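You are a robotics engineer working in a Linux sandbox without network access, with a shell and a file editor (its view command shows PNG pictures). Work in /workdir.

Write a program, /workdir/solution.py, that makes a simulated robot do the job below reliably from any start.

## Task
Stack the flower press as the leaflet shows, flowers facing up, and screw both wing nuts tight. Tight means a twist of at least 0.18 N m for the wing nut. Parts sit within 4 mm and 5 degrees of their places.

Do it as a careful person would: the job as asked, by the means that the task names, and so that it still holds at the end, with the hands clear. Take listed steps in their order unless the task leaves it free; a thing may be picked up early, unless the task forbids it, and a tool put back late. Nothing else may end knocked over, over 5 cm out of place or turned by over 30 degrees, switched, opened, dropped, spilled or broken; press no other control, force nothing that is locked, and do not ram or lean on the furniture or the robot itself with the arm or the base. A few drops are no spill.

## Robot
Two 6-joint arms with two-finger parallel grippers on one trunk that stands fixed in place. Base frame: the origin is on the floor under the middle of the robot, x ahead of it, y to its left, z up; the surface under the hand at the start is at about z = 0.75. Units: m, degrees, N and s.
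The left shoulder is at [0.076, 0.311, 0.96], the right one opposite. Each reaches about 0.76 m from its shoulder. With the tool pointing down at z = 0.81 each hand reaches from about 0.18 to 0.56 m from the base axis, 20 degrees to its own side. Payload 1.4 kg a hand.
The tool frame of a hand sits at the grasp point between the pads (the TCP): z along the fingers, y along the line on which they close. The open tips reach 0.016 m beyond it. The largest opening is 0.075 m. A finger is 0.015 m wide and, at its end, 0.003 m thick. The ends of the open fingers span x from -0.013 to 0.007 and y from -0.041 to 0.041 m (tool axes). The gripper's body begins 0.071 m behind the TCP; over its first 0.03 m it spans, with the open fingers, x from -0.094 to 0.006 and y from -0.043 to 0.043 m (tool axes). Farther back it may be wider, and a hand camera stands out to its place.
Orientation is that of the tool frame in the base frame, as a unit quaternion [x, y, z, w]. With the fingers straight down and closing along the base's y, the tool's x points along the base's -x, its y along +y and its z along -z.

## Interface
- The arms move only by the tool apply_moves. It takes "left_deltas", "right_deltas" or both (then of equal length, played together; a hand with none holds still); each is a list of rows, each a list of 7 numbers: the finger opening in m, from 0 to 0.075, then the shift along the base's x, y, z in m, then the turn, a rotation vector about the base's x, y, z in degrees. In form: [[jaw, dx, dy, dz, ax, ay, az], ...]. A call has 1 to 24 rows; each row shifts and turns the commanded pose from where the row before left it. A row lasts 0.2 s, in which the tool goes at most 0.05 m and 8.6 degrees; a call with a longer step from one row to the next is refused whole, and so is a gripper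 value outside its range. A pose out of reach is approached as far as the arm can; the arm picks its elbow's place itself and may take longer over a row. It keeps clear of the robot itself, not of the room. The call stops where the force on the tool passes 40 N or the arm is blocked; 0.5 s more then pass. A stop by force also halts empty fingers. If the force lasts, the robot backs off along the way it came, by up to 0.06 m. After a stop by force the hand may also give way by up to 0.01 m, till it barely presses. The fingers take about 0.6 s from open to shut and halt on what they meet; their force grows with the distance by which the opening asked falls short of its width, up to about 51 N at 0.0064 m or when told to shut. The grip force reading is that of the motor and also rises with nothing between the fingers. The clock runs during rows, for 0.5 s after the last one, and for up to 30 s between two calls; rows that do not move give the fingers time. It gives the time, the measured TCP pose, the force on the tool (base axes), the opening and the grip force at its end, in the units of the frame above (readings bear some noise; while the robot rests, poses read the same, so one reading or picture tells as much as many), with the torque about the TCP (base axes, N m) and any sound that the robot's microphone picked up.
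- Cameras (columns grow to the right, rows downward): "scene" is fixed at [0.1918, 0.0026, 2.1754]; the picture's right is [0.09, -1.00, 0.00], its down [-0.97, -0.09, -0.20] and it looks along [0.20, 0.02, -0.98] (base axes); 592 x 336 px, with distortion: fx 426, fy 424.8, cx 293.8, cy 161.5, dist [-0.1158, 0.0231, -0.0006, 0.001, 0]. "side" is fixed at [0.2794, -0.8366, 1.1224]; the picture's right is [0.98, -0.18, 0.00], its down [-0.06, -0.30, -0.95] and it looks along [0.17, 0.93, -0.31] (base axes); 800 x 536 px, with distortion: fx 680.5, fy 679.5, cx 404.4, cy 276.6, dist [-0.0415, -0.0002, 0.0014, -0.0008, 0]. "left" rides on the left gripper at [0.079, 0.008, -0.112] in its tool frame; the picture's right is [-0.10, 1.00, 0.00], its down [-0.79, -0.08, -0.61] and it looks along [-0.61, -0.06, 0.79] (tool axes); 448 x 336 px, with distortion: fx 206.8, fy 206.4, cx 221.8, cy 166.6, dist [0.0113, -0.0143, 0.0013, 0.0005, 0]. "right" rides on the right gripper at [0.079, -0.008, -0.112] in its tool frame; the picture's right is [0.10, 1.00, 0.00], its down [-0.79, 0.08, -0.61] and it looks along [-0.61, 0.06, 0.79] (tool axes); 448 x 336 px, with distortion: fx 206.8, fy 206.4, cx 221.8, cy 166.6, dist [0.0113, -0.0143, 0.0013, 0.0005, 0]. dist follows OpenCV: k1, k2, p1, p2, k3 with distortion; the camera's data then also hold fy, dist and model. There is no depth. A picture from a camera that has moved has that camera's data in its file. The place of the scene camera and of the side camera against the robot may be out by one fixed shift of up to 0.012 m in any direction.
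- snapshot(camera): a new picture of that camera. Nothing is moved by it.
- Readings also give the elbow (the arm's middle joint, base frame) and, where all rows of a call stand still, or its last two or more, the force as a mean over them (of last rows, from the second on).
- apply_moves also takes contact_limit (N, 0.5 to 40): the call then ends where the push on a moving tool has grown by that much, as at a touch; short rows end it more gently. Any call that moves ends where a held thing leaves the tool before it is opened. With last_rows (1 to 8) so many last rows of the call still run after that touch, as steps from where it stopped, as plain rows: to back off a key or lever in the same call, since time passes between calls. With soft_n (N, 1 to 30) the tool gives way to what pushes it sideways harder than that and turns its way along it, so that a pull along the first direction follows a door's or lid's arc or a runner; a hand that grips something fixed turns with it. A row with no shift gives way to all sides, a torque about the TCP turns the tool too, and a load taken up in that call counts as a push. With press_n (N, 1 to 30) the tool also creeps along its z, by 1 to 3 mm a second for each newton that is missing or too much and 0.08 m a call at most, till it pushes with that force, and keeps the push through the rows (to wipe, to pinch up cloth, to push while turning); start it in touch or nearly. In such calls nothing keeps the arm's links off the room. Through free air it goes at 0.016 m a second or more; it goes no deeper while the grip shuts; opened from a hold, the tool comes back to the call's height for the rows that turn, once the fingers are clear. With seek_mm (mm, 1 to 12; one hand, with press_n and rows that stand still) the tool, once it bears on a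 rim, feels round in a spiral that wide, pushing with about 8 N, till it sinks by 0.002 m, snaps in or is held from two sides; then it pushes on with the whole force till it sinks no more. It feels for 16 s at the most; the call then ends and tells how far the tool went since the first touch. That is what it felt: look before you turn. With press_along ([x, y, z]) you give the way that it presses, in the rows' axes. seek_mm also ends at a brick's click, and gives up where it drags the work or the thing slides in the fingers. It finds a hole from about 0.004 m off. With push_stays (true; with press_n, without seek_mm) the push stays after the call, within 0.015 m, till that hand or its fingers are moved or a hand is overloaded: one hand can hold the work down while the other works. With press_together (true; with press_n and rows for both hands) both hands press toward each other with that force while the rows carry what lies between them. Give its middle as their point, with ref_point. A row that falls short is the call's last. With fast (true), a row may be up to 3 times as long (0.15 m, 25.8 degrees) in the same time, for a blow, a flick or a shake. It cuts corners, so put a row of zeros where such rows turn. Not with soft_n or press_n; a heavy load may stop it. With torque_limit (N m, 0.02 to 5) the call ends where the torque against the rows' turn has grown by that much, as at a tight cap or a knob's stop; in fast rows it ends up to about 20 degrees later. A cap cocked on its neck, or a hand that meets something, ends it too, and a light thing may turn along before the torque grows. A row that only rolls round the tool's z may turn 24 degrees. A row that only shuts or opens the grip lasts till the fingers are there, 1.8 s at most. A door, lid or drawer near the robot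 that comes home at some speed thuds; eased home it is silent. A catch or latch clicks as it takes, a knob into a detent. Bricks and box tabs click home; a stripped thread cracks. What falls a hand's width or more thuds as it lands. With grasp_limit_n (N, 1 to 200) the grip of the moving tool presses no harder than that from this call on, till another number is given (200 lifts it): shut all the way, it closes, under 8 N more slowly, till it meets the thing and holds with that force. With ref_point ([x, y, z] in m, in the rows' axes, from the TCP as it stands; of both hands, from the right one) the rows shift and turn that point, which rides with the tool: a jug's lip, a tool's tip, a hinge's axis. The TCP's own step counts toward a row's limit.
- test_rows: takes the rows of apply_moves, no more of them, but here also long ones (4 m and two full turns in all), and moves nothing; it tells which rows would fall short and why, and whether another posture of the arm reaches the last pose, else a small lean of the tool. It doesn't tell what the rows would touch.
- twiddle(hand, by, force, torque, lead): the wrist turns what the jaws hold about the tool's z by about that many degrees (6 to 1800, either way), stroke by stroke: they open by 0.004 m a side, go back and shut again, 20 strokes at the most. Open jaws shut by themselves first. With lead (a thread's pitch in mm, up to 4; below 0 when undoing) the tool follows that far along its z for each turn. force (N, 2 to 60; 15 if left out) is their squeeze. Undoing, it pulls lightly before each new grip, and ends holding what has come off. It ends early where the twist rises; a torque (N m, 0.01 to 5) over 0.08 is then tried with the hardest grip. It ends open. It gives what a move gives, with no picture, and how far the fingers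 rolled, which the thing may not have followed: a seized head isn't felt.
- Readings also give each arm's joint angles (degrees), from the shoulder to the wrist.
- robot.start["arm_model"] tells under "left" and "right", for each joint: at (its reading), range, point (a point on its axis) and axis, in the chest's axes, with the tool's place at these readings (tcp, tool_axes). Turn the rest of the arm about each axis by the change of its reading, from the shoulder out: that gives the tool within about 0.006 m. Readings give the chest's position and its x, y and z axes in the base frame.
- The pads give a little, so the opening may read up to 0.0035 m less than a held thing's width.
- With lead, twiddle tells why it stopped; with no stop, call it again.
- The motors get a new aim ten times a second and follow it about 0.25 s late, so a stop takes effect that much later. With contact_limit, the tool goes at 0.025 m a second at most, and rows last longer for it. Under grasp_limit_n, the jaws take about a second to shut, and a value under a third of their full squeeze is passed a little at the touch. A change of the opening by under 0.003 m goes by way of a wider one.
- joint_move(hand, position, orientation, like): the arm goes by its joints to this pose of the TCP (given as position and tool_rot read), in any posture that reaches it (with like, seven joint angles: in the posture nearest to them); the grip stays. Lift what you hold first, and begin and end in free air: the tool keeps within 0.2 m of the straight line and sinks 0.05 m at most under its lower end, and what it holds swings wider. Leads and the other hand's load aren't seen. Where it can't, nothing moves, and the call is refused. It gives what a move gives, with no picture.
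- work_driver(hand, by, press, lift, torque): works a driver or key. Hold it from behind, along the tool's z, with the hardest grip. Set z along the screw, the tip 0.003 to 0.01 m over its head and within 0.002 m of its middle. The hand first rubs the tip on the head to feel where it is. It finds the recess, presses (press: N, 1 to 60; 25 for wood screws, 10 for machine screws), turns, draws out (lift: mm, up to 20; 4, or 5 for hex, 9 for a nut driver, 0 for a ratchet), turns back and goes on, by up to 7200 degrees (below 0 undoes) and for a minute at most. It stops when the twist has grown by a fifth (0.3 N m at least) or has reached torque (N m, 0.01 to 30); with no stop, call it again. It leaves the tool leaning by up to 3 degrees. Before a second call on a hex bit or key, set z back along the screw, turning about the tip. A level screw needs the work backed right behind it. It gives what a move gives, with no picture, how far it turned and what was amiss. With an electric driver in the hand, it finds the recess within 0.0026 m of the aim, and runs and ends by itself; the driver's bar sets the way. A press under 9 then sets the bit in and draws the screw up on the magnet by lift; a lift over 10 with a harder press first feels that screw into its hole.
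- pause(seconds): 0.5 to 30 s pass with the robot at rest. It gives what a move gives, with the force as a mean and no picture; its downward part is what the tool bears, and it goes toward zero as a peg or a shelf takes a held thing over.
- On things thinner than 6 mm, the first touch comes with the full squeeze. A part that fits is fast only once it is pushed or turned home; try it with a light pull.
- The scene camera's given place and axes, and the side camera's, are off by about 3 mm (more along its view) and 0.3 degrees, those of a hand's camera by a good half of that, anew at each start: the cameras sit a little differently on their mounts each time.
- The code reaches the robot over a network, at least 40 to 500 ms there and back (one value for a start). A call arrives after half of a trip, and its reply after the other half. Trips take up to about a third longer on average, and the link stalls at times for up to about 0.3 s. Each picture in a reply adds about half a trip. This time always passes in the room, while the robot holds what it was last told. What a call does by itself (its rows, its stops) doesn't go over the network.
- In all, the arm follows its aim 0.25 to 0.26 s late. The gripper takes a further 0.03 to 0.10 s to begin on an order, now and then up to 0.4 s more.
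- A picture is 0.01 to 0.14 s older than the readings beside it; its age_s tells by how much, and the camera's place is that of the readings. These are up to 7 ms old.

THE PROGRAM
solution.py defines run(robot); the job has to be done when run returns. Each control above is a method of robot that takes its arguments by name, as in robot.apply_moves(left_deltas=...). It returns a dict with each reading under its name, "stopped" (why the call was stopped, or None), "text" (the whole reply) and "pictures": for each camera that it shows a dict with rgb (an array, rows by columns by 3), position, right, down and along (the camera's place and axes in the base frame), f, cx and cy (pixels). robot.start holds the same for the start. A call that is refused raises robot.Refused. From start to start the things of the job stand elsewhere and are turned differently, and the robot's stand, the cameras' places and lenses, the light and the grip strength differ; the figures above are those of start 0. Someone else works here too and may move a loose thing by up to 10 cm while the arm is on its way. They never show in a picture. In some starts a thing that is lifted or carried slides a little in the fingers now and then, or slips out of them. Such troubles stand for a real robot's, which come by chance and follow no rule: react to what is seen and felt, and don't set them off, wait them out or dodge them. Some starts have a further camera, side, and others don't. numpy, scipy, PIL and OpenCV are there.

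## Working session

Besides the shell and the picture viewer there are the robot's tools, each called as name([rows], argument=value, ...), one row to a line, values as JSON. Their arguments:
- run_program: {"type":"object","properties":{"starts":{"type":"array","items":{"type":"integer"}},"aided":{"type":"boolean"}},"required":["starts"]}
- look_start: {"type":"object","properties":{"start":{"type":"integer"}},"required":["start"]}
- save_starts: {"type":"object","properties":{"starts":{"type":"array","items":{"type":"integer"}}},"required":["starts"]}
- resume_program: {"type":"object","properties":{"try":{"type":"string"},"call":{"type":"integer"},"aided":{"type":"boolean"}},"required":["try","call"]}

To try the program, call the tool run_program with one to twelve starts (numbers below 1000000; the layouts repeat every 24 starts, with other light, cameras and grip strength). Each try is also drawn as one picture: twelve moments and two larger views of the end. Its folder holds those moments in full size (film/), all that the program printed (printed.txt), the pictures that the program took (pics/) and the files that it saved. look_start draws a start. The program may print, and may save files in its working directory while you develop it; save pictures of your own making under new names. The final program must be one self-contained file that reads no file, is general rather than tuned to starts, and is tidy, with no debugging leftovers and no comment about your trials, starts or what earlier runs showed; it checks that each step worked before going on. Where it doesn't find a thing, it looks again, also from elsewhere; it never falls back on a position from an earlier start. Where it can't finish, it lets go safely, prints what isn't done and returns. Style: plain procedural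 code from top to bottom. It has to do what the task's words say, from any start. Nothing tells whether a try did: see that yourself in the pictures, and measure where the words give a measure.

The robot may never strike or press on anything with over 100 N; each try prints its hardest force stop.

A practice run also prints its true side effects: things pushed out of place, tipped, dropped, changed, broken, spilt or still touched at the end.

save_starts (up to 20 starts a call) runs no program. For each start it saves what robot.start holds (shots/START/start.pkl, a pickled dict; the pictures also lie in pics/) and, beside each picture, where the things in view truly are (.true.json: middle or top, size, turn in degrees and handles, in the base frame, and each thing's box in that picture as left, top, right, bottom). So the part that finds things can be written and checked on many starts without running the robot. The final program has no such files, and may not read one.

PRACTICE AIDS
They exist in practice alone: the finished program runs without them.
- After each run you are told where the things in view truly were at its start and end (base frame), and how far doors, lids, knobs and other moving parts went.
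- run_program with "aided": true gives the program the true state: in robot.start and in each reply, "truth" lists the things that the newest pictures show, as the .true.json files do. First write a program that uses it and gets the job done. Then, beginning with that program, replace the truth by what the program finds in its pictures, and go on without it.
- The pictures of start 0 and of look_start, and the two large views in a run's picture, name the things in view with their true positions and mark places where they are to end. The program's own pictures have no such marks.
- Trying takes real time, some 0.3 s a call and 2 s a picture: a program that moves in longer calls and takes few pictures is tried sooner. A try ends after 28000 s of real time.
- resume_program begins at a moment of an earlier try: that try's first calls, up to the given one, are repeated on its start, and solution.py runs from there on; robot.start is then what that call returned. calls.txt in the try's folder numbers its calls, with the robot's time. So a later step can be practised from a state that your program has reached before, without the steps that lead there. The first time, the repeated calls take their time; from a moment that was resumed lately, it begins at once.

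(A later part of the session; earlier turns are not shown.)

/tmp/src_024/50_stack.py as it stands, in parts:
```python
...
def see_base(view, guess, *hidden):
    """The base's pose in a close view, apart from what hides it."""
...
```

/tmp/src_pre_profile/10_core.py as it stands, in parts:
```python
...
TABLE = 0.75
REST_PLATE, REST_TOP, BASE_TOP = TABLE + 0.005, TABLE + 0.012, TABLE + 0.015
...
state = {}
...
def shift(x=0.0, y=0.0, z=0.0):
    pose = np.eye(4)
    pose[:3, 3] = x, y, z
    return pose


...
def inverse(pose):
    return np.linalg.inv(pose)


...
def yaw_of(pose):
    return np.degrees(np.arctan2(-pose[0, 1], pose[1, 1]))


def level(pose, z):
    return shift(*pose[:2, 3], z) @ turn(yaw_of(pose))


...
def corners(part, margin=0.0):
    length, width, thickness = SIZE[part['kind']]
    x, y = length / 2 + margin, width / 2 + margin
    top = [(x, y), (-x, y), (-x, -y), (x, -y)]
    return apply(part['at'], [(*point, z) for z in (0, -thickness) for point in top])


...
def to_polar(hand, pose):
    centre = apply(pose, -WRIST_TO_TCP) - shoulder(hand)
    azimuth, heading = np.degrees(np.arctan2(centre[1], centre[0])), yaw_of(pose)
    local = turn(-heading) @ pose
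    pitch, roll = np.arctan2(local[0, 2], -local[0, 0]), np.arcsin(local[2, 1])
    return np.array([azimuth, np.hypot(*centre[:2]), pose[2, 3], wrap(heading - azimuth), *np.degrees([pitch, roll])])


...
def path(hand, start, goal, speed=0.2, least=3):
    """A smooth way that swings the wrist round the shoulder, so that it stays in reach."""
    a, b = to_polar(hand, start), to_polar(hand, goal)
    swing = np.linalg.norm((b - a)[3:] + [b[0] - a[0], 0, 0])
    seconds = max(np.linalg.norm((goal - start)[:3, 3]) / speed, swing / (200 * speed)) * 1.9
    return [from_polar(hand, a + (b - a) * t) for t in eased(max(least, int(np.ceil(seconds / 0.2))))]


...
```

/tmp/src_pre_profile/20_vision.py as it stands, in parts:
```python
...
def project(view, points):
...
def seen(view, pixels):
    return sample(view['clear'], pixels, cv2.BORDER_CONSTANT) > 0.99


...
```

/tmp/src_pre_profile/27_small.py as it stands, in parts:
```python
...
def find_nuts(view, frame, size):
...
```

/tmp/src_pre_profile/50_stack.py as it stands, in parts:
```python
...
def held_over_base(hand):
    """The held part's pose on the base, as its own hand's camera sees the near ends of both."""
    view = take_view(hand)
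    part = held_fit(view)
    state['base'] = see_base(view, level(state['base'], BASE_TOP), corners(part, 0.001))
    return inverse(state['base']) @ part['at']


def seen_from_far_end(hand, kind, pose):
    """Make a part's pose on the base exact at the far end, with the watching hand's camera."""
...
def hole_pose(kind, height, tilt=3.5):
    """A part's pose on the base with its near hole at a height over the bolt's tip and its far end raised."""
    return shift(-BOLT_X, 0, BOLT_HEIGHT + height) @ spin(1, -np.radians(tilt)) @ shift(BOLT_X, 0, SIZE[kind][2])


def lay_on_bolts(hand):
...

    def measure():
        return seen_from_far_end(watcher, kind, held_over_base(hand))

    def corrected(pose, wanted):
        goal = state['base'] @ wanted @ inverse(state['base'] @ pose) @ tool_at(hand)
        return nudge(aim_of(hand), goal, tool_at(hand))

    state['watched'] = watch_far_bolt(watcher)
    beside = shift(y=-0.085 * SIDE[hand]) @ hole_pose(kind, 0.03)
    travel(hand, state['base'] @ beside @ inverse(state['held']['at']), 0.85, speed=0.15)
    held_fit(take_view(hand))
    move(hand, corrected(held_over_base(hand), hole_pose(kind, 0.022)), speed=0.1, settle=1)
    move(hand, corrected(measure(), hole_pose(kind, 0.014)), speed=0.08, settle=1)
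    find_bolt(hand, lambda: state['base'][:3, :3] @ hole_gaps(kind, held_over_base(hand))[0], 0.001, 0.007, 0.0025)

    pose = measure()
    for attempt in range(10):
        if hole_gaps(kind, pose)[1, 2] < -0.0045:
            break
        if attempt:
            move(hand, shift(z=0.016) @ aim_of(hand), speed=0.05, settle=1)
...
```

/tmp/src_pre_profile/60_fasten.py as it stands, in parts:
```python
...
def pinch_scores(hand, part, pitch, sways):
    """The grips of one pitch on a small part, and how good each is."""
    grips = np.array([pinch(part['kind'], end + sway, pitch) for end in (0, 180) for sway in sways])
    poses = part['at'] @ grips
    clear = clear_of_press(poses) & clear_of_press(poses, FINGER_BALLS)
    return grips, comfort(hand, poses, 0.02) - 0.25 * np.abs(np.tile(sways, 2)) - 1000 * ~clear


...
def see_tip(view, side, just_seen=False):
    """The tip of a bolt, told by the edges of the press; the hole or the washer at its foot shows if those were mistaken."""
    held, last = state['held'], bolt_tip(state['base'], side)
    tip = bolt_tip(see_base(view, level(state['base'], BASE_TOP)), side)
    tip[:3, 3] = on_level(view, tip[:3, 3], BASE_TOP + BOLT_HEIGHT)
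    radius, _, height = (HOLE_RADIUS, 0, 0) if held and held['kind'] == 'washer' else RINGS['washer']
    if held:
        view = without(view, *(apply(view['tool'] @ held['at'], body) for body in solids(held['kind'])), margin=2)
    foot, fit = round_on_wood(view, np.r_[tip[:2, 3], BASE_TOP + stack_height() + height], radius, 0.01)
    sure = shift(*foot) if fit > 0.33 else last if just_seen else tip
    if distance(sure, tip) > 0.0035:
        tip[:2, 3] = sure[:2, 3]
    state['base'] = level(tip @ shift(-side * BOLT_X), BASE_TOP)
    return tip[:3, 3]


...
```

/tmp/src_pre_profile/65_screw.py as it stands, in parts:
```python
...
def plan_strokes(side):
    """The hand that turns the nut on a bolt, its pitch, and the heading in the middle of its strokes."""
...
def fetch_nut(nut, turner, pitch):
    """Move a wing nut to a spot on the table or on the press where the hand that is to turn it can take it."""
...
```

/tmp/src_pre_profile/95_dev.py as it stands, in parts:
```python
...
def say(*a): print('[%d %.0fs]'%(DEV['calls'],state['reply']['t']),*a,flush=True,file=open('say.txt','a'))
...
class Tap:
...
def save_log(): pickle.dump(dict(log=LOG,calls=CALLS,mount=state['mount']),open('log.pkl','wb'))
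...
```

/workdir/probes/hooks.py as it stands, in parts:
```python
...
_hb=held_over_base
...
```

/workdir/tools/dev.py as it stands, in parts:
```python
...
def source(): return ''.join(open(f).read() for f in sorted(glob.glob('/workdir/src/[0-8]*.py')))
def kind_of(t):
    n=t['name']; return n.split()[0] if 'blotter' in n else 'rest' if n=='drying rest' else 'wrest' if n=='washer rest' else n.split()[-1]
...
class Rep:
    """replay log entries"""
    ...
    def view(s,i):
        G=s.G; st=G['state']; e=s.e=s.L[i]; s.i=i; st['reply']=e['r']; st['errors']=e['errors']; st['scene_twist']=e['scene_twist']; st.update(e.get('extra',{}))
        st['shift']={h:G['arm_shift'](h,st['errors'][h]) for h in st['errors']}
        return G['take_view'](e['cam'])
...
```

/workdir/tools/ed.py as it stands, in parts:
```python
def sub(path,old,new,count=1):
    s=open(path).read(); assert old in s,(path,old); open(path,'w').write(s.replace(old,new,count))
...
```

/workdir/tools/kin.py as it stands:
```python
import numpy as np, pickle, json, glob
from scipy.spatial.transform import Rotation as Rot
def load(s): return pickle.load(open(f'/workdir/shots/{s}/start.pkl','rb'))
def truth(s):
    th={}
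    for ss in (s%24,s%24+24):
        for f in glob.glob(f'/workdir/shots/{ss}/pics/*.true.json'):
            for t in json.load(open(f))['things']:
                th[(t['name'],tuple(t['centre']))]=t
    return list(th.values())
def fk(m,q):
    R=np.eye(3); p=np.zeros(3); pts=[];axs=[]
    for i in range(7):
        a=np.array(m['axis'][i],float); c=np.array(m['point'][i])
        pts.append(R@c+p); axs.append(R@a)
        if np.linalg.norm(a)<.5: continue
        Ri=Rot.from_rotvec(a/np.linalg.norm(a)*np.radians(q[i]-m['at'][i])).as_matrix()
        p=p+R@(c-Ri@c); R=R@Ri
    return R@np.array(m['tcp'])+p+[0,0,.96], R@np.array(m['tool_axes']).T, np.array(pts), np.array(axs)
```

```bash
cd /workdir && cat src/65_screw.py src/80_run.py src/95_dev.py probes/hooks.py probes/full.py tools/build.sh
```

```text
# ---------------------------------------------------------------- screwing on the wing nuts

def nut_seat():
    """The height of the top of a wing nut's boss when it has run down."""
    return BASE_TOP + stack_height() + RINGS['washer'][2] + RINGS['nut'][2]


def plan_strokes(side):
    """The hand that turns the nut on a bolt, its pitch, and the heading in the middle of its strokes."""
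    tip, options = bolt_tip(state['base'], side), []
    for hand, pitch in itertools.product(SIDE, range(0, 31, 5)):
        middle = azimuth_of(hand, tip)
        poses = np.array([shift(*tip[:3, 3]) @ pinch('nut', middle + sway, pitch) for sway in range(-95, 96, 19)])
        options.append((comfort(hand, poses, 0.02).min() - 0.8 * pitch - 20 * radius_of(hand, tip), hand, pitch, middle))
    score, hand, pitch, middle = max(options)
    if score < -100:
        raise Trouble('the bolt is out of reach')
    return hand, pitch, middle


def fetch_nut(nut, turner, pitch):
    """Move a wing nut to a spot on the table or on the press where the hand that is to turn it can take it."""
    room = cv2.distanceTransform(bare_table(survey()[0]).astype(np.uint8), cv2.DIST_L2, 3) * MAP_STEP
    spots = map_grid()[::10, ::10][((room > 0.035) & footprint(base_part(), 0.2) & ~footprint(base_part(), 0.05))[::10, ::10]]
    spots = [*apply(state['base'], [(x, 0, stack_height()) for x in (0, -0.025, 0.025)]), *spots]
    spots = np.array([shift(*spot) @ shift(z=RINGS['nut'][2]) for spot in spots])

    def access(hand, lean):
        poses = spots[:, None] @ np.array([pinch('nut', heading, lean) for heading in range(0, 360, 15)])
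        return poses, comfort(hand, poses, 0.03) - 1000 * ~(clear_of_press(poses) & clear_of_press(poses, FINGER_BALLS))

    again = access(turner, pitch)[1]
    again = ndimage.minimum_filter1d(np.maximum(again, np.roll(again, 12, axis=1)), 3, mode='wrap')
    again -= 20 * np.linalg.norm(spots[:, None, :2, 3] - state['base'][:2, 3], axis=-1)
    options = []
    for hand, lean in itertools.product(SIDE, (0, 10, 20, 30, 36, 42, 46)):
        grips, first = pinch_scores(hand, nut, lean, range(-60, 61, 10))
        places, second = access(hand, lean)
        best = np.unravel_index((second + again).argmax(), second.shape)
        options.append((first.max() + (second + again)[best] - 0.3 * lean, hand, grips[first.argmax()], places[best], best[0]))
    score, hand, grip, place, spot = max(options, key=lambda option: option[0])
    if score < -100:
        hand = min(SIDE, key=lambda hand: radius_of(hand, nut['at']))
        drag(hand, nut, 0.08 * (shoulder(hand)[:2] - nut['at'][:2, 3]) / radius_of(hand, nut['at']))
        return
    pick_small(hand, nut, grip)
    nut['at'] = level(place @ state['held']['at'], spots[spot, 2, 3])
    put_down(hand, nut['at'])
    state['loose']['nut'].append(nut)


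def bear_on(hand, pose, force):
    follow(hand, [nudge(aim_of(hand), bearing_down(hand, pose, force), aim_of(hand), t) for t in [*eased(8), 1]])


def stroke_poses(side, step):
    """The poses that turn the held nut clockwise by steps, as far as the wrist goes."""
    nut, axis = state['nuts'][side], shift(*bolt_tip(state['base'], side)[:2, 3])
    start = tool_at(nut['hand'])
    angle = max(wrap(yaw_of(start) - nut['middle']) + 90, 1)
    return [axis @ turn(-a) @ inverse(axis) @ start for a in np.linspace(0, angle, int(angle / step) + 2)]


def stroke(side, force):
    """Turn the held nut as far as the wrist goes, pressing on it. True if it met resistance on the way."""
    nut = state['nuts'][side]
    hand, poses = nut['hand'], stroke_poses(side, 8)
    bear_on(hand, poses[0], force)
    stopped = follow(hand, [bearing_down(hand, pose, force) for pose in poses[1:]], torque_limit=0.12)
    turns = (wrap(yaw_of(poses[0]) - yaw_of(tool_at(hand)) - 90) + 90) / 360
    nut['height'] = max(nut['height'] - THREAD_PITCH * turns, nut_seat())
    return stopped is not None


def release_nut(side):
    nut = state['nuts'][side]
    bear_on(nut['hand'], tool_at(nut['hand']), 0)
    nut['wings'] = yaw_of(tool_at(nut['hand']))
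    set_jaw(nut['hand'], 0.05)


def nut_on_bolt(view, side):
    """The yaw of the wings of the nut on a bolt; None if a view shows none there."""
    found = nut_near(view, shift(*see_tip(view, side)[:2], state['nuts'][side]['height']), 0.004, 0.00025)
    return yaw_of(found['at']) if found['fit'] > 0.5 else None


def take_nut(side):
    """Swing back over the nut on a bolt and take it along its wings. False if it is not there."""
    nut = state['nuts'][side]
    hand = nut['hand']

    def heading():
        return nut['middle'] + 15 + wrap(nut['wings'] - nut['middle'] - 15, 180)

    def grip_pose(heading, lift):
        place = shift(*bolt_tip(state['base'], side)[:2, 3], nut['height'] + lift)
        return place @ pinch('nut', heading, nut['pitch'])

    if distance(tool_at(hand), bolt_tip(state['base'], side)) > 0.02:
        park(PARTNER[hand])
        travel(hand, grip_pose(heading(), 0.03), jaw=0.05)
        nut['felt_at'] = np.inf
    now = nut['middle'] + wrap(yaw_of(tool_at(hand)) - nut['middle'])
    follow(hand, [grip_pose(now + (heading() - now) * t, 0.025) for t in [0, *eased(20), 1]])
    wings = nut_on_bolt(take_view(hand), side)
    if wings is None:
        move(hand, grip_pose(nut['middle'], 0.06), settle=2)
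        wings = nut_on_bolt(take_view(hand), side)
    if wings is None:
        return False
    if abs(wrap(wings - nut['wings'], 180)) > 8:
        nut['wings'] = wings
    if abs(heading() - nut['felt_at']) > 30:
        nut['felt_at'], state['jaw'][hand] = heading(), 0.034
        move(hand, grip_pose(heading(), 0.025))
        touch_down(hand, grip_pose(heading(), BASE_TOP + stack_height() + RINGS['nut'][2] - nut['height']))
    grasp(hand, 'nut', grip_pose(heading(), 0.004), 0.03)
    return True


def put_on_nut(side):
    """Set a wing nut on a bolt and give it its first half turn."""
    state['nuts'].pop(side, None)
    hand, pitch, middle = plan_strokes(side)
    for _ in range(5):
        nut = look_for('nut', hand)
        grips, scores = pinch_scores(hand, nut, pitch, (0, 8, -8, 16, -16))
        if scores.max() > -100:
            break
        fetch_nut(nut, hand, pitch)
    else:
        raise Trouble('the wing nut is out of reach')
    park(PARTNER[hand])
    pick_small(hand, nut, grips[scores.argmax()])
    onto_bolt(hand, side, middle + 90)
    state['nuts'][side] = {'hand': hand, 'pitch': pitch, 'middle': middle, 'felt_at': middle + 90, 'tight': False,
                           'height': (tool_at(hand) @ state['held']['at'])[2, 3]}
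    state['held'] = None
    stroke(side, 5)
    release_nut(side)


def tighten(side):
    """Turn the held nut on in small steps. True once it is tight, False at the end of the wrist's way.

    The hand bears down hard, so that the press does not turn on the table. The torque asked of the
    wrist is well over the nut's due, as the friction of joints and fingertips is read with it.
    """
    hand, poses = state['nuts'][side]['hand'], stroke_poses(side, 4)
    bear_on(hand, poses[0], HOLD_DOWN)
    torques = [0.0] * 12
    for pose in poses[1:]:
        if follow(hand, [bearing_down(hand, pose, HOLD_DOWN)] * 3):
            raise Trouble('the hand was stopped while tightening')
        torques.append(state['reply'][hand + '_moment'][2])
        if np.mean(torques[-2:]) > TIGHT or np.mean(torques[-12:]) > 0.8 * TIGHT:
            print(f'A wing nut is tight: the wrist reads {torques[-1]:.2f} N m')
            return True
    return False


def screw_down(side):
    """Put a wing nut on a bolt and run it down by half turns, until it is tight."""
    for _ in range(26):
        if side not in state['nuts'] or not take_nut(side):
            put_on_nut(side)
            continue
        nut = state['nuts'][side]
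        nut['tight'] = (nut['tight'] or stroke(side, 12)) and tighten(side)
        release_nut(side)
        if nut['tight']:
            return rise(nut['hand'], 0.06)
    raise Trouble('the wing nut does not run down the bolt')




# ---------------------------------------------------------------- the job

def find_base():
    """Look for the base in the scene camera's picture, unless it still is where it was."""
    scene, parts = survey()
    if 'base' in state and sound(refine(scene, press_at(scene, state['base']), spread(2, 0.5), (2, 1.5))):
        return
    bases = [part['at'] for part in parts if part['kind'] == 'base']
    if not bases:
        raise Trouble('the base is not to be seen')
    yaw = yaw_of(state.get('base', np.eye(4)))
    state['base'] = shift(*bases[0][:2, 3], BASE_TOP) @ turn(yaw + wrap(yaw_of(bases[0]) - yaw, 180))


def get_ready():
    scene, parts = survey()
    if not any(part['kind'] == 'base' for part in parts):
        raise Trouble('the base is not to be seen')
    find_edges(scene)
    calibrate(*survey())
    find_base()


def free_the_blotters():
    for _ in range(4):
        scene, parts = survey()
        board = next((part for part in parts if part['kind'] == 'board'), None)
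        if not board:
            raise Trouble('the board is not to be seen')
        if {part['kind'] for part in parts if not part['covered']} >= set(BLOTTERS):
            return
        bare = bare_table(scene)
        goal, _ = choose_work_place(bare | footprint(base_part(), 0.012))
        clear_board(board, bare & ~footprint({'kind': 'base', 'at': goal}, 0.02))
    raise Trouble('the blotters are not all to be seen')


def place_base():
    find_base()
    goal, cost = choose_work_place(bare_table(survey()[0]) | footprint(base_part(), 0.012))
    if work_costs(state['base'][None])[0] > cost + 3:
        carry_base(goal)


def recover():
    """Lay down what is held, and take both hands up and away."""
    held = state['held']
    try:
        if held and held['kind'] != 'base' and width_of(held['hand']) > 0.004:
            rise(held['hand'], 0.05)
            put_down(held['hand'], held['from'])
    except Trouble as trouble:
        print(f"While laying down the {held['kind']}: {trouble}")
    state['held'] = None
    for hand in SIDE:
        follow(hand, path(hand, aim_of(hand), tool_at(hand), 0.05))
        set_jaw(hand, min(width_of(hand) + 0.014, OPEN))
        follow(hand, path(hand, aim_of(hand), raised(hand, aim_of(hand), 0.06 * (tool_at(hand)[2, 3] < 0.87)), 0.1))


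def run(robot):
    begin(robot)
    steps = [('calibrating', get_ready), ('looking for the wing nuts', sweep, 'nut', 2),
             ('clearing the blotters', free_the_blotters), ('placing the base', place_base)]
    for kind in LEAFLET_ORDER:
        steps += [(f'stacking the {kind}', stack_part, kind), (f'checking the {kind}', check_top)]
    steps += [('putting on a washer', put_on_washer, side) for side in (-1, 1)]
    steps += [('screwing on a wing nut', screw_down, side) for side in (-1, 1)]
    steps += [('trying a wing nut again', screw_down, side) for side in (-1, 1)]
    for number, (name, step, *arguments) in enumerate(steps):
        for state['retry'] in range(7):
            try:
                if state['retry'] and 'base' in state:
                    find_base()
                step(*arguments)
                break
            except (Trouble, robot.Refused, ValueError, IndexError, cv2.error) as trouble:
                print(f'While {name}: {trouble}')
                recover()
        else:
            print('Not done:', ', '.join(name for name, *_ in steps[number:]))
            return
# ---- development hooks
import pickle, sys, time
sys.path.insert(0,'/workdir/tools')
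from dev import kind_of
LOG=[]; CALLS=[]; DEV={'calls':0}
def say(*a): print('[%d %.0fs]'%(DEV['calls'],state['reply']['t']),*a,flush=True,file=open('say.txt','a'))
def mm(x): return (np.asarray(x)*1000).round(1).tolist()
def tw(x): return mm(x[:3])+np.degrees(x[3:]).round(2).tolist()
class Tap:
    def __init__(s,robot): s.r=robot; s.start=robot.start; s.Refused=robot.Refused
    def snapshot(s,camera):
        o=s.r.snapshot(camera=camera); DEV['calls']+=1; DEV['truth']=o.get('truth')
        LOG.append(dict(cam=camera,pic={k:v for k,v in o['pictures'][camera].items() if k!='rgb'},truth=o.get('truth'),call=DEV['calls'],tag=sys._getframe(2).f_code.co_name,
                        r={k:v for k,v in state['reply'].items() if k not in('pictures','text','arm_model')},errors=dict(state['errors']),scene_twist=state['scene_twist'],extra=__import__('copy').deepcopy({k:state.get(k) for k in('base','watched','held','stack','wall','near_edge','loose','top','nuts')})))
        return o
    def __getattr__(s,n):
        def f(**k):
            o=getattr(s.r,n)(**k); DEV['calls']+=1
            fr=sys._getframe(1); names=[]
            while fr and len(names)<7: names.append(fr.f_code.co_name); fr=fr.f_back
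            CALLS.append(dict(call=DEV['calls'],k={a:(np.float32(b) if 'deltas' in a else b) for a,b in k.items()},by=names,cmd=dict(state['command']),errors=dict(state['errors']),r={a:b for a,b in o.items() if a not in('pictures','arm_model','truth','text')}))
            for l in o['text'].split('\n'):
                if any(w in l for w in('ound','heard','thud','click','crack')): say('SOUND',l[:150])
            if o['stopped']: say('STOP',o['stopped'])
            if n=='joint_move': say('RESYNC',names[1:5]); CALLS.pop()
            return o
        return f
def save_log(): pickle.dump(dict(log=LOG,calls=CALLS,mount=state['mount']),open('log.pkl','wb'))
def checkpoint(name):
    move('left',aim_of('left'))
    pickle.dump(({k:v for k,v in state.items() if k not in('robot','reply')},DEV['calls']),open('ck_%s.pkl'%name,'wb')); say('checkpoint',name)
def restore(robot,path):
    s,DEV['calls']=pickle.load(open(path,'rb')); state.update(s,robot=Tap(robot),reply=robot.start)
def true_things(kind): return [t for t in DEV['truth'] or [] if kind_of(t)==kind]
def vs_truth(part):
    T=true_things(part['kind'])
    if not T: return None
    t=min(T,key=lambda t:np.linalg.norm(part['at'][:2,3]-t['centre'][:2])); z=.765 if part['kind']=='base' else t['centre'][2]+t['size'][2]/2
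    return mm(part['at'][:3,3]-[*t['centre'][:2],z])+[round(float(wrap(yaw_of(part['at'])-t['yaw'],180)),1)]
def show_parts(parts): say([(p['kind'],int(p['covered'])) for p in parts])
_la=look_at
def look_at(hand,part,freedom):
    f=_la(hand,part,freedom); say('look',hand,part['kind'],f and ('%.2f'%f['fit'],tw(untwist(inverse(part['at'])@f['at'])))); return f
_hb=held_over_base
def held_over_base(hand):
    p=_hb(hand); say('own',mm(hole_gaps(state['held']['kind'],p)),'lag',mm((tool_at(hand)-aim_of(hand))[:3,3])); return p
_sf=seen_from_far_end
def seen_from_far_end(hand,kind,pose):
    p=_sf(hand,kind,pose); T=[t for t in true_things(kind) if np.linalg.norm(t['centre'][:2]-state['base'][:2,3])<.03]
    say('   far',mm(hole_gaps(kind,p)),T and max(T,key=lambda t:t['centre'][2])['foot_top_z']); return p
_pt=plan_transfer
def plan_transfer(hand,part):
    o=_pt(hand,part); say('plan',hand,part['kind'],'r %.3f score %.1f'%(radius_of(hand,part['at']),o[0]),to_polar(hand,part['at']@o[1])[3:].round()); return o
_dr=drag
def drag(hand,part,way): say('drag',part['kind'],mm(way)); _dr(hand,part,way)
_hr=held_ring
def held_ring(view):
    r=_hr(view); DEV['ring']=r; return r
_rn=ring_near
def ring_near(view,kind,frame,reach):
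    r=_rn(view,kind,frame,reach); DEV['rfit']=r['fit']; return r
_np=nut_near
def nut_near(view,frame,reach,step=0.0005):
    r=_np(view,frame,reach,step); DEV['rfit']=r['fit']
    if not state['held'] and step<0.0004: say(' nut on bolt %.2f'%r['fit'],mm((r['at']-frame)[:2,3]),round(wrap(yaw_of(r['at'])-yaw_of(view['tool']),180)))
    return r
_st=see_tip
def see_tip(view,side,*a):
    t=_st(view,side,*a); h=state['held']
    if h and 'ring' in DEV: say(' ring-tip',mm(DEV['ring'][:3,3]-t),'fit %.2f'%DEV['rfit'],'held',mm(h['at'][:3,3]),'lag',mm((tool_at(h['hand'])-aim_of(h['hand']))[:3,3]))
    return t
_sa=small_at
def small_at(view,part,reach,least):
    f=_sa(view,part,reach,least); say('small',view['camera'],part['kind'],f and ('%.2f'%f['fit'],mm(f['at'][:3,3]),round(yaw_of(f['at'])),vs_truth(f))); return f
_ps=pick_small
def pick_small(hand,part,grip):
    say('pick',hand,to_polar(hand,part['at']@grip)[3:].round()); _ps(hand,part,grip); say('width',width_of(hand))
def truth_line(*kinds): return [(t['centre'],t['yaw']) for t in DEV['truth'] or [] if kind_of(t) in kinds and (t['centre'][2]>.79 or kind_of(t)=='base')]
_stroke=stroke
def stroke(side,force):
    n=state['nuts'][side]; hand=n['hand']; z0=tool_at(hand)[2,3]; o=_stroke(side,force); r=state['reply']
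    say('stroke',o,'z',mm([z0,tool_at(hand)[2,3],n['height']]),'yaw',round(wrap(yaw_of(tool_at(hand))-n['middle'])),'M',r[hand+'_moment'],'F',r[hand+'_wrist_force'],'w',width_of(hand),truth_line('nut','base')); return o
_tg=tighten
def tighten(side):
    n=state['nuts'][side]; hand=n['hand']; c=len(CALLS); o=_tg(side); take_view(hand)
    say('tight',o,[x['r'][hand+'_moment'][2] for x in CALLS[c:]],'F',state['reply'][hand+'_wrist_force'],truth_line('nut','base')); return o
def stepper(f):
    def g(*a):
        f(*a)
        DEV['n']=DEV.get('n',0)+1; checkpoint('%02d'%DEV['n'])
    return g
get_ready,free_the_blotters,place_base,check_top,put_on_washer,screw_down=map(stepper,(get_ready,free_the_blotters,place_base,check_top,put_on_washer,screw_down))
_rc=recover
def recover(): say('TROUBLE',sys.exc_info()[1]); _rc()
_td=touch_down
def touch_down(hand,touch):
    z=state['errors'][hand][12]; _td(hand,touch); say('touch',hand,'excess',mm(z-state['errors'][hand][12]),'lag',mm((tool_at(hand)-aim_of(hand))[:3,3]))
_run=run
def run(robot):
    try: _run(Tap(robot))
    finally: save_log()
#!/bin/bash
# build.sh probe [python line]: dev build with hooks; build.sh final: plain
cd /workdir
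if [ "$1" = final ]; then cat src/[0-8]*.py > solution.py; else cat src/[0-8]*.py src/95_dev.py probes/hooks.py $1 > solution.py; echo "$2" >> solution.py; fi
python3 -m py_compile solution.py; wc -l solution.py
```

```bash
cd /workdir && cat > /tmp/e1.py <<'EOF'
import sys; sys.path.insert(0,'tools')
from ed import sub
sub('src/50_stack.py','def held_over_base(hand):','def held_over_base(hand, just_seen=True):')
sub('src/50_stack.py',"corners(part, 0.001))\n    return inverse(state['base'])","corners(part, 0.001), just_seen=just_seen)\n    return inverse(state['base'])")
sub('src/50_stack.py',"""    def measure():
        return seen_from_far_end(watcher, kind, held_over_base(hand))""","""    def measure(just_seen=True):
        return seen_from_far_end(watcher, kind, held_over_base(hand, just_seen))""")
sub('src/50_stack.py',"corrected(held_over_base(hand), hole_pose(kind, 0.022))","corrected(held_over_base(hand, just_seen=False), hole_pose(kind, 0.022))")
sub('src/50_stack.py',"corrected(measure(), hole_pose(kind, 0.014))","corrected(measure(just_seen=False), hole_pose(kind, 0.014))")
sub('src/60_fasten.py',"see_base(view, level(state['base'], BASE_TOP)), side)","see_base(view, level(state['base'], BASE_TOP), just_seen=just_seen), side)")
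sub('probes/hooks.py',"def held_over_base(hand):\n    p=_hb(hand);","def held_over_base(hand,just_seen=True):\n    p=_hb(hand,just_seen);")
EOF
python3 /tmp/e1.py; python3 tools/lint.py; cat tools/dev.py; cat tools/nb2.py; cat /tmp/f5.py; cat tools/sc2.py
```

```text
unused []
long [318, 1065, 1717, 1812, 1828] lines 2048
import sys,glob,time,pickle,json; sys.path.insert(0,'/workdir/tools')
import kin
def source(): return ''.join(open(f).read() for f in sorted(glob.glob('/workdir/src/[0-8]*.py')))
def kind_of(t):
    n=t['name']; return n.split()[0] if 'blotter' in n else 'rest' if n=='drying rest' else 'wrest' if n=='washer rest' else n.split()[-1]
class Fake:
    class Refused(Exception): pass
    def __init__(s,start): s.start=start
    def snapshot(s,camera): return s.start
def overlay(G,view,parts,scale=2,colour=(0,0,255),im=None):
    import cv2,numpy as np
    if im is None:
        im=view['image'][...,::-1].copy(); im[view['clear']<.5]*=.6; im=cv2.resize(im.astype(np.uint8),None,fx=scale,fy=scale,interpolation=cv2.INTER_CUBIC)
    for p in parts:
        for u in G['project'](view,G['apply'](p['at'],G['outline'](p['kind'])[0])):
            if abs(u).max()<3000: cv2.circle(im,tuple((((u+.5)*scale-.5)*16).astype(int)),16,colour,-1,cv2.LINE_AA,4)
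    return im
class Rep:
    """replay log entries"""
    def __init__(s,G,run):
        s.G=G; s.run=run; d=pickle.load(open(f'/workdir/runs/{run}/log.pkl','rb')); s.L=d['log']; s.start=kin.load(0); G['begin'](s); G['state']['mount']=d['mount']
    def view(s,i):
        G=s.G; st=G['state']; e=s.e=s.L[i]; s.i=i; st['reply']=e['r']; st['errors']=e['errors']; st['scene_twist']=e['scene_twist']; st.update(e.get('extra',{}))
        st['shift']={h:G['arm_shift'](h,st['errors'][h]) for h in st['errors']}
        return G['take_view'](e['cam'])
    def call(s,c): return s.view([i for i,e in enumerate(s.L) if e['call']==c][0])
    def snapshot(s,camera): return {'pictures':{camera:{**s.e['pic'],'rgb':rgb_of(s.run,s.i)}}}
def rgb_of(run,i):
    import cv2,os
    fs=sorted((f for f in glob.glob(f'/workdir/runs/{run}/pics/*.png') if '/000_' not in f),key=lambda n:int(os.path.basename(n).split('_')[0]))
    return cv2.imread(fs[i])[...,::-1]
import sys; sys.path.insert(0,'/workdir/tools')
from dev import *
exec(source())
for run in sys.argv[1:]:
    R=Rep(globals(),run); P=[];N=[];H=[]
    for i,e in enumerate(R.L):
        tag=e['tag']; h=e['extra']['held']
        if not(tag in('take_nut','put_on_washer') or tag=='gap_now' and h['kind']=='nut'): continue
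        v=R.view(i); side=min((1,-1),key=lambda s:distance(bolt_tip(state['base'],s),v['tool']))
        try:
            if tag=='gap_now':
                fr=v['tool']@h['at']; f=nut_near(v,fr,.005,.00025); H.append((round(float(f['fit']),2),((inverse(v['tool'])@f['at'])[:2,3]*1e3).round(1).tolist())); continue
            fr=shift(*see_tip(v,side)[:2],state['nuts'][side]['height'] if tag=='take_nut' else .808); f=nut_near(v,fr,.004,.00025)
        except Trouble: continue
        if tag=='take_nut':
            t=min((t for t in e['truth'] if kind_of(t)=='nut'),key=lambda t:np.linalg.norm(fr[:2,3]-t['centre'][:2])); P.append((round(float(f['fit']),2),round(wrap(yaw_of(f['at'])-t['yaw'],180))))
        else: N.append(round(float(f['fit']),2))
    print(run,'on bolt',P,'\n  none',N,'\n  held',H)
import sys; sys.path.insert(0,'/workdir/tools')
from dev import *
exec(source())
R=Rep(globals(),'030_start5'); i=[i for i,e in enumerate(R.L) if e['tag']=='survey' and e['call']>820][0]; v=R.view(i)
print(state['base'][:2,3],yaw_of(state['base']),[(n['at'][:2,3],yaw_of(n['at'])) for n in state['loose']['nut']],plan_strokes(1),plan_strokes(-1))
bare=bare_table(v)&~footprint(base_part(),.02); room=cv2.distanceTransform(bare.astype(np.uint8),cv2.DIST_L2,3)*MAP_STEP
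im=table_map(v,TABLE)[0][...,::-1].copy(); im[room>.03]+=(0,60,0); cv2.imwrite('view/a.png',cv2.resize(im[::-1,::-1].clip(0,255).astype(np.uint8),None,fx=1.5,fy=1.5))
nut=state['loose']['nut'][-1]
for h in SIDE: print(h,radius_of(h,nut['at']),[round(pinch_scores(h,nut,l,range(-90,90,15))[1].max()) for l in (0,10,20,30,36,42)])
# hand views through find_parts
import sys; sys.path.insert(0,'/workdir/tools')
from dev import *
exec(source())
import time
for run in sys.argv[1:]:
    R=Rep(globals(),run); T=None
    for i,e in enumerate(R.L):
        if e['cam']=='scene' and e['truth']: T=[t for t in e['truth'] if kind_of(t) in SIZE]
        if e['cam']!='scene' and e['tag'] in('sweep','calibrate') and T:
            v=R.view(i); t0=time.time()
            try: P=find_parts(v)
            except Exception as x: print(run,e['call'],'EXC',repr(x)[:60]); continue
            out=[]; used=set()
            for p in P:
                m=[j for j,t in enumerate(T) if kind_of(t)==p['kind'] and np.linalg.norm(p['at'][:2,3]-t['centre'][:2])<.02]
                used|=set(m); out.append(p['kind'] if m else 'FALSE-'+p['kind'])
            for j,t in enumerate(T):
                if j not in used and seen(v,project(v,face_points({'kind':kind_of(t),'at':shift(*t['centre'])@turn(t['yaw'])}))).mean()>.95: out.append('MISS-'+kind_of(t))
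            print(run,e['call'],e['tag'],'%.1fs'%(time.time()-t0),out)
```

```bash
cd /workdir && ls runs | tr '\n' ' '; cat > tools/sw9.py <<'EOF'
import sys; sys.path.insert(0,'/workdir/tools')
from dev import *
exec(source())
for run in sys.argv[1:]:
    R=Rep(globals(),run); T=None; out=[]
    for i,e in enumerate(R.L):
        if e['cam']=='scene' and e['truth'] and [t for t in e['truth'] if kind_of(t)=='nut']: T=[t for t in e['truth'] if kind_of(t)=='nut']
        if e['cam']!='scene' and e['tag'] in('sweep','sweep_views','view_of') and e['extra'].get('base') is not None:
            v=R.view(i); TT=[t for t in (e['truth'] or []) if kind_of(t)=='nut']
            t0=time.time(); P=find_nuts(v,shift(0.52,0,TABLE+.008),(.66,1.2)); dt=time.time()-t0
            s=''
            for t in TT:
                m=[p['fit'] for p in P if np.linalg.norm(p['at'][:2,3]-t['centre'][:2])<.012]
                px=project(v,np.array([t['centre']]))
                s+=' T%s%s'%('%.2f'%max(m) if m else '-MISS', '' if seen(v,px+[[-12,-12],[12,12],[-12,12],[12,-12]]).all() else '(edge)')
            f=[p['fit'] for p in P if all(np.linalg.norm(p['at'][:2,3]-t['centre'][:2])>.012 for t in TT)]
            out.append('%d%s F%.2f/%d'%(e['call'],s,max(f+[0]),len(P)))
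    print(run,'|'.join(out))
EOF
python3 tools/sw9.py 030_start0 030_start1 030_start2 030_start3 030_start4 030_start5
```

```text
003_start0 004_start10 005_start10 006_start10 007_start10 008_start10 009_start10 010_start10 010_start3 011_start0 011_start13 011_start25 012_start13 013_start0 013_start10 013_start13 013_start2 014_start2 015_start13 015_start2 016_start2 017_start2 018_start2 019_start2 020_start2 021_start1 021_start10 021_start12 021_start15 021_start4 021_start5 021_start6 021_start7 021_start8 021_start9 022_start2 023_start16 023_start2 023_start7 024_start1 024_start2 024_start3 024_start4 024_start5 024_start6 025_start1 025_start2 025_start3 025_start4 026_start1 026_start2 026_start4 027_start1 028_start1 028_start2 029_start1 029_start2 030_start0 030_start1 030_start2 030_start3 030_start4 030_start5 031_start0 030_start0 58 T0.96 T0.95 F0.37/3|62 T0.96(edge) T0.95 F0.33/3|67 T0.96 T0.96 F0.72/4|735 T0.96 T0.94 F0.00/2|737 T0.93 T0.96(edge) F0.00/2|739 T0.96(edge) T0.93(edge) F0.00/2|741 T0.94 T0.96(edge) F0.00/2|836 T-MISS(edge) T0.95 F0.00/1|841 T0.94 T0.94 F0.00/2|940 T0.93(edge) T-MISS(edge) F0.00/1|945 T0.96 T0.95 F0.00/2|947 T0.97 T0.95(edge) F0.00/2|949 T0.95 T0.97 F0.00/2|951 T0.95 T0.98 F0.00/2|1003 T0.97 T-MISS(edge) F0.00/1|1008 T0.96(edge) T0.90(edge) F0.00/2|1064 T-MISS(edge) T0.95 F0.00/1|1069 T0.96 T0.96 F0.00/2|1071 T-MISS(edge) T0.96 F0.00/1|1073 T0.94 T0.94 F0.00/2|1075 T-MISS(edge) T0.95 F0.00/1|1117 T0.95 T0.96 F0.00/2|1155 T0.95(edge) T0.96 F0.00/2|1247 T0.96 T-MISS(edge) F0.00/1|1277 T0.95 T0.93 F0.00/2|1375 T0.95 T0.97 F0.00/2|1379 T0.95(edge) T0.96 F0.00/2|1384 T0.95 T0.96 F0.00/2|1389 T0.94 T0.94 F0.00/2|1483 T0.94 T0.95 F0.00/2|1578 T0.95 T0.95 F0.00/2|1582 T0.95 T0.96 F0.00/3|1587 T0.95 T0.89 F0.00/2|1592 T0.94 T0.96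 F0.00/2|1684 T0.96 T0.95 F0.00/2|1785 T0.95 T0.93 F0.00/2|1787 T0.94 T0.96 F0.00/2|1792 T0.95 T0.95 F0.00/2|1794 T0.96 T0.95 F0.00/3
030_start1 55 T-MISS(edge) T0.97 F0.65/9|57 T-MISS(edge) T0.94 F0.55/4|59 T-MISS(edge) T0.97 F0.74/9|61 T-MISS(edge) T-MISS(edge) F0.76/5|63 T-MISS(edge) T0.93 F0.00/1|67 T0.97(edge) T-MISS(edge) F0.57/6|70 T0.96 T0.76(edge) F0.00/2|509 T-MISS(edge) T0.97 F0.00/1|511 T-MISS(edge) T-MISS(edge) F0.00/0|513 T-MISS(edge) T0.96(edge) F0.00/1|515 T-MISS(edge) T0.96(edge) F0.00/1|553 T-MISS(edge) T-MISS(edge) F0.00/0|642 T0.69 T0.92 F0.00/2|644 T-MISS(edge) T0.97 F0.00/1|646 T-MISS(edge) T0.96 F0.00/1|648 T-MISS(edge) T0.95 F0.00/1|738 T-MISS(edge) T0.89 F0.00/1|740 T-MISS(edge) T0.96 F0.00/1|742 T-MISS(edge) T0.93 F0.00/1|744 T-MISS(edge) T0.91 F0.00/1|762 T-MISS(edge) T0.87(edge) F0.00/1|764 T-MISS(edge) T-MISS(edge) F0.00/0|781 T0.93 T0.92(edge) F0.00/2|783 T-MISS(edge) T0.96 F0.00/1|802 T-MISS(edge) T0.89(edge) F0.00/1|804 T-MISS(edge) T0.94 F0.00/1|823 T-MISS(edge) T0.88(edge) F0.00/1|825 T-MISS(edge) T-MISS(edge) F0.00/0
030_start2 58 T0.93(edge) T0.95 F0.00/2|60 T-MISS(edge) T0.92 F0.69/3|62 T-MISS(edge) T0.96 F0.64/2|64 T-MISS(edge) T-MISS(edge) F0.68/1|66 T-MISS(edge) T0.93 F0.00/1|70 T-MISS(edge) T0.88(edge) F0.00/1|72 T-MISS(edge) T0.96(edge) F0.36/4|74 T0.94 T0.90 F0.59/12|76 T0.95 T-MISS(edge) F0.50/5|78 T-MISS(edge) T-MISS(edge) F0.33/2|81 T-MISS(edge) T0.91(edge) F0.00/1|83 T-MISS(edge) T-MISS(edge) F0.00/0|86 T-MISS(edge) T-MISS(edge) F0.00/0|89 T-MISS(edge) T-MISS(edge) F0.48/5|501 T0.89 T0.95 F0.67/3|503 T-MISS(edge) T0.93 F0.68/2|505 T0.96 T0.87(edge) F0.00/2|507 T0.95 T0.90(edge) F0.00/2|550 T-MISS(edge) T0.84 F0.70/2|588 T-MISS(edge) T0.93 F0.00/1|622 T0.95 T0.95 F0.00/2|919 T0.83 T-MISS F0.58/2|921 T-MISS(edge) T-MISS F0.64/2|923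 T-MISS(edge) T-MISS(edge) F0.00/0|925 T-MISS(edge) T-MISS(edge) F0.00/0|929 T0.93 T-MISS(edge) F0.00/1|931 T-MISS(edge) T-MISS(edge) F0.00/0|933 T0.87 T-MISS(edge) F0.64/3|935 T-MISS(edge) T-MISS(edge) F0.00/0|938 T-MISS(edge) T-MISS(edge) F0.00/0|940 T-MISS(edge) T-MISS(edge) F0.00/0|942 T-MISS(edge) T-MISS(edge) F0.00/0|946 T-MISS(edge) T-MISS(edge) F0.00/0|949 T-MISS(edge) T-MISS(edge) F0.00/0|960 T0.84 T-MISS F0.51/2|962 T-MISS(edge) T-MISS F0.65/3|964 T-MISS(edge) T-MISS(edge) F0.00/0|966 T-MISS(edge) T-MISS(edge) F0.00/0|970 T0.93 T-MISS(edge) F0.00/1|974 T-MISS(edge) T-MISS(edge) F0.00/0|978 T-MISS(edge) T-MISS(edge) F0.00/0|980 T0.87 T-MISS(edge) F0.67/4|982 T-MISS(edge) T-MISS(edge) F0.00/0|985 T-MISS(edge) T-MISS(edge) F0.00/0|987 T-MISS(edge) T-MISS(edge) F0.00/0|989 T-MISS(edge) T-MISS(edge) F0.00/0|993 T-MISS(edge) T-MISS(edge) F0.00/0|996 T-MISS(edge) T-MISS(edge) F0.00/0|1007 T0.89 T-MISS F0.73/2|1009 T-MISS(edge) T-MISS F0.64/2|1011 T-MISS(edge) T-MISS(edge) F0.00/0|1013 T-MISS(edge) T-MISS(edge) F0.00/0|1017 T0.92 T-MISS(edge) F0.00/1|1021 T-MISS T-MISS(edge) F0.85/1|1025 T-MISS(edge) T-MISS(edge) F0.00/0|1027 T0.87 T-MISS(edge) F0.67/4|1029 T-MISS(edge) T-MISS(edge) F0.00/0|1032 T-MISS(edge) T-MISS(edge) F0.00/0|1034 T-MISS(edge) T-MISS(edge) F0.00/0|1037 T-MISS(edge) T-MISS(edge) F0.00/0|1040 T-MISS(edge) T-MISS(edge) F0.00/0|1051 T0.77 T-MISS F0.58/2|1053 T-MISS(edge) T-MISS F0.63/2|1055 T-MISS(edge) T-MISS(edge) F0.00/0|1057 T-MISS(edge) T-MISS(edge) F0.00/0|1061 T0.93 T-MISS(edge) F0.00/1|1065 T-MISS(edge) T-MISS(edge) F0.00/0|1069 T-MISS(edge) T-MISS(edge) F0.00/0|1071 T0.87 T-MISS(edge) F0.68/4|1073 T-MISS(edge) T-MISS(edge) F0.00/0|1075 T-MISS(edge) T-MISS(edge) F0.00/0|1078 T-MISS(edge) T-MISS(edge) F0.00/0|1080 T-MISS(edge) T-MISS(edge) F0.00/0|1083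 T-MISS(edge) T-MISS(edge) F0.00/0|1086 T-MISS(edge) T-MISS(edge) F0.00/0|1097 T0.85 T-MISS F0.69/2|1099 T-MISS T-MISS F0.67/2|1101 T-MISS(edge) T-MISS(edge) F0.00/0|1103 T-MISS(edge) T-MISS(edge) F0.00/0|1107 T0.92 T-MISS(edge) F0.00/1|1111 T-MISS(edge) T-MISS(edge) F0.00/0|1115 T-MISS(edge) T-MISS(edge) F0.00/0|1117 T0.87 T-MISS(edge) F0.67/3|1119 T-MISS(edge) T-MISS(edge) F0.00/0|1122 T-MISS(edge) T-MISS(edge) F0.00/0|1124 T-MISS(edge) T-MISS(edge) F0.00/0|1127 T-MISS(edge) T-MISS(edge) F0.00/0|1130 T-MISS(edge) T-MISS(edge) F0.00/0|1141 T0.81 T-MISS F0.61/2|1143 T-MISS T-MISS F0.65/3|1145 T-MISS(edge) T-MISS(edge) F0.00/0|1147 T-MISS(edge) T-MISS(edge) F0.00/0|1151 T0.92 T-MISS(edge) F0.00/1|1155 T-MISS T-MISS(edge) F0.81/1|1159 T-MISS(edge) T-MISS(edge) F0.00/0|1161 T0.88 T-MISS(edge) F0.68/4|1163 T-MISS(edge) T-MISS(edge) F0.00/0|1166 T-MISS(edge) T-MISS(edge) F0.00/0|1168 T-MISS(edge) T-MISS(edge) F0.00/0|1170 T-MISS(edge) T-MISS(edge) F0.00/0|1174 T-MISS(edge) T-MISS(edge) F0.00/0|1177 T-MISS(edge) T-MISS(edge) F0.00/0|1188 T0.83 T-MISS F0.69/2|1190 T-MISS T-MISS F0.65/2|1192 T-MISS(edge) T-MISS(edge) F0.00/0|1194 T-MISS(edge) T-MISS(edge) F0.00/0|1198 T0.93 T-MISS(edge) F0.00/1|1202 T-MISS(edge) T-MISS(edge) F0.40/1|1206 T-MISS(edge) T-MISS(edge) F0.00/0|1208 T0.87 T-MISS(edge) F0.65/3|1210 T-MISS(edge) T-MISS(edge) F0.00/0|1212 T-MISS(edge) T-MISS(edge) F0.00/0|1248 T0.80 T-MISS F0.77/2|1250 T0.82 T-MISS F0.68/2|1252 T-MISS(edge) T-MISS F0.63/2|1254 T-MISS(edge) T-MISS(edge) F0.00/0|1256 T-MISS(edge) T-MISS(edge) F0.00/0|1260 T0.93 T-MISS(edge) F0.00/1|1262 T-MISS(edge) T-MISS(edge) F0.00/0|1264 T0.86 T-MISS(edge) F0.67/3|1266 T-MISS(edge) T-MISS(edge) F0.00/0|1269 T-MISS(edge) T-MISS(edge) F0.00/0|1271 T-MISS(edge) T-MISS(edge) F0.00/0|1273 T-MISS(edge) T-MISS(edge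) F0.00/0|1277 T-MISS(edge) T-MISS(edge) F0.00/0|1280 T-MISS(edge) T-MISS(edge) F0.00/0
030_start3 58 T-MISS(edge) T-MISS(edge) F0.60/12|60 T-MISS(edge) T-MISS(edge) F0.43/5|62 T-MISS(edge) T-MISS F0.63/4|64 T-MISS(edge) T-MISS(edge) F0.00/0|68 T0.94 T-MISS(edge) F0.59/9|72 T0.96 T0.94 F0.61/5|76 T-MISS(edge) T-MISS(edge) F0.38/2|78 T-MISS(edge) T-MISS(edge) F0.54/6|80 T-MISS(edge) T-MISS(edge) F0.35/1|83 T-MISS(edge) T0.96 F0.64/7|85 T-MISS(edge) T0.96 F0.62/3|474 T-MISS(edge) T0.93 F0.00/1|476 T-MISS T-MISS(edge) F0.00/0|478 T-MISS T-MISS(edge) F0.00/0|501 T-MISS(edge) T0.80(edge) F0.00/1|503 T0.96 T-MISS(edge) F0.00/1|505 T-MISS(edge) T0.92 F0.00/1|507 T-MISS(edge) T0.92 F0.00/1|509 T0.85(edge) T0.96 F0.00/2|532 T0.79 T0.96 F0.00/3|534 T0.95 T0.94 F0.00/2|536 T0.93 T0.96 F0.00/2|538 T0.93 T0.94 F0.00/2|540 T0.94 T0.92 F0.00/2|542 T-MISS(edge) T-MISS(edge) F0.00/0|544 T-MISS(edge) T-MISS(edge) F0.00/0|546 T-MISS(edge) T-MISS(edge) F0.00/0|550 T-MISS(edge) T-MISS(edge) F0.00/0|555 T-MISS(edge) T-MISS(edge) F0.00/0|559 T-MISS(edge) T-MISS(edge) F0.00/0|561 T-MISS(edge) T-MISS(edge) F0.00/0|563 T-MISS(edge) T-MISS(edge) F0.00/0|566 T-MISS(edge) T-MISS(edge) F0.00/0|569 T-MISS(edge) T-MISS(edge) F0.00/0|572 T-MISS(edge) T-MISS(edge) F0.00/0|575 T-MISS(edge) T-MISS(edge) F0.00/0|588 T-MISS(edge) T-MISS(edge) F0.00/0|590 T-MISS(edge) T-MISS(edge) F0.00/0|592 T-MISS(edge) T-MISS(edge) F0.00/0|594 T-MISS(edge) T-MISS(edge) F0.00/0|596 T-MISS(edge) T-MISS(edge) F0.00/0|600 T-MISS(edge) T-MISS(edge) F0.00/0|604 T-MISS(edge) T-MISS(edge) F0.00/0|608 T-MISS(edge) T-MISS(edge) F0.00/0|610 T-MISS(edge) T-MISS(edge) F0.00/0|612 T-MISS(edge) T-MISS(edge) F0.00/0|615 T0.96 T-MISS(edge) F0.00/1|618 T-MISS(edge) T-MISS(edge) F0.00/0|621 T-MISS(edge) T-MISS(edge) F0.00/0|624 T-MISS(edge)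 T-MISS(edge) F0.00/0|636 T-MISS(edge) T-MISS(edge) F0.00/0
030_start4 55 T-MISS(edge) T0.92 F0.43/2|57 T-MISS(edge) T0.93 F0.00/1|59 T0.97 T-MISS(edge) F0.56/6|64 T0.92 T-MISS(edge) F0.66/8|484 T-MISS(edge) T-MISS F0.00/0|486 T-MISS(edge) T-MISS F0.00/0|497 T0.91 T0.90 F0.00/2|501 T0.96 T-MISS(edge) F0.00/1|548 T-MISS(edge) T0.87 F0.00/1|552 T-MISS(edge) T0.96 F0.00/1|554 T-MISS(edge) T0.95 F0.00/1|600 T-MISS(edge) T0.94 F0.00/1|817 T0.92 T-MISS(edge) F0.00/1|851 T0.95 T-MISS(edge) F0.00/1
030_start5 55 T0.92 T-MISS(edge) F0.00/1|59 T0.97 T-MISS(edge) F0.59/6|64 T0.95 T0.83 F0.00/2|68 T-MISS(edge) T0.96 F0.59/7|473 T0.78 T-MISS(edge) F0.00/1|477 T0.85 T-MISS(edge) F0.00/1|479 T0.93 T-MISS(edge) F0.00/1|481 T0.93 T-MISS(edge) F0.67/2|518 T-MISS T-MISS(edge) F0.00/0|532 T-MISS T-MISS(edge) F0.50/1|534 T-MISS(edge) T0.83(edge) F0.00/1|548 T0.60 T-MISS(edge) F0.00/1|550 T-MISS(edge) T-MISS(edge) F0.00/0|572 T-MISS(edge) T-MISS(edge) F0.00/0|574 T-MISS T-MISS(edge) F0.00/0|611 T-MISS(edge) T0.95 F0.00/1|825 T0.97 T-MISS F0.64/2|838 T0.95 T-MISS F0.61/3|851 T0.95 T-MISS F0.62/2|864 T0.98 T-MISS F0.62/2|877 T0.94 T-MISS F0.58/3|890 T0.95 T-MISS F0.00/1|903 T0.97 T-MISS F0.00/1
```

```bash
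cd /workdir && cat > /tmp/f6.py <<'EOF'
import sys; sys.path.insert(0,'/workdir/tools')
from dev import *
exec(source())
R=Rep(globals(),'030_start5'); i=[i for i,e in enumerate(R.L) if e['tag']=='survey' and e['call']>820][0]; v=R.view(i)
print(state['base'][:2,3],yaw_of(state['base']),[(n['at'][:2,3],yaw_of(n['at'])) for n in state['loose']['nut']],plan_strokes(1),plan_strokes(-1))
survey=lambda:(v,[])
def pick_small(hand,part,grip):
    print('pick',hand,to_polar(hand,part['at']@grip).round(3)); state['held']={'at':inverse(grip)}
def put_down(hand,place): print('put',hand,place[:3,3],yaw_of(place))
def drag(*a): print('drag',a)
nut=state['loose']['nut'][-1]
for side in (1,-1):
    h,p,m=plan_strokes(side); n=dict(nut); t=time.time(); fetch_nut(n,h,p); print(time.time()-t, pinch_scores(h,n,p,(0,8,-8,16,-16))[1].max())
EOF
python3 /tmp/f6.py
```

```text
[0.43077385 0.02671549] 101.81730350916361 [(array([ 0.5  , -0.113]), np.float64(72.0))] ('left', 0, np.float64(-28.277085915790806)) ('right', 5, np.float64(32.101212149716964))
pick right [24.039  0.486  0.766 47.961 10.     0.   ]
put right [0.42565406 0.05118563 0.803     ] 59.99999999999999
0.7434234619140625 0.0
pick right [26.691  0.507  0.766 45.309  0.     0.   ]
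put right [0.43589364 0.00224535 0.803     ] -59.99999999999999
0.7629752159118652 0.0
```

```bash
cd /workdir && cat >> probes/hooks.py <<'EOF'
_rc2=recover
def recover():
    DEV['troubles']=DEV.get('troubles',0)+1
    if DEV['calls']>1500 or DEV['troubles']>9: raise KeyboardInterrupt
    _rc2()
EOF
cat > probes/full.py <<'EOF'
_run=run
def run(robot):
    try: _run(Tap(robot))
    except KeyboardInterrupt: say('GAVE UP')
    finally: save_log()
EOF
tools/build.sh probes/full.py; rm -rf /tmp/src_032; cp -r src /tmp/src_032; df -h /workdir | tail -1; du -sh runs
```

```text
2136 solution.py
/dev/vda        252G  4.2G   78G   6% /
2.4G	runs
```

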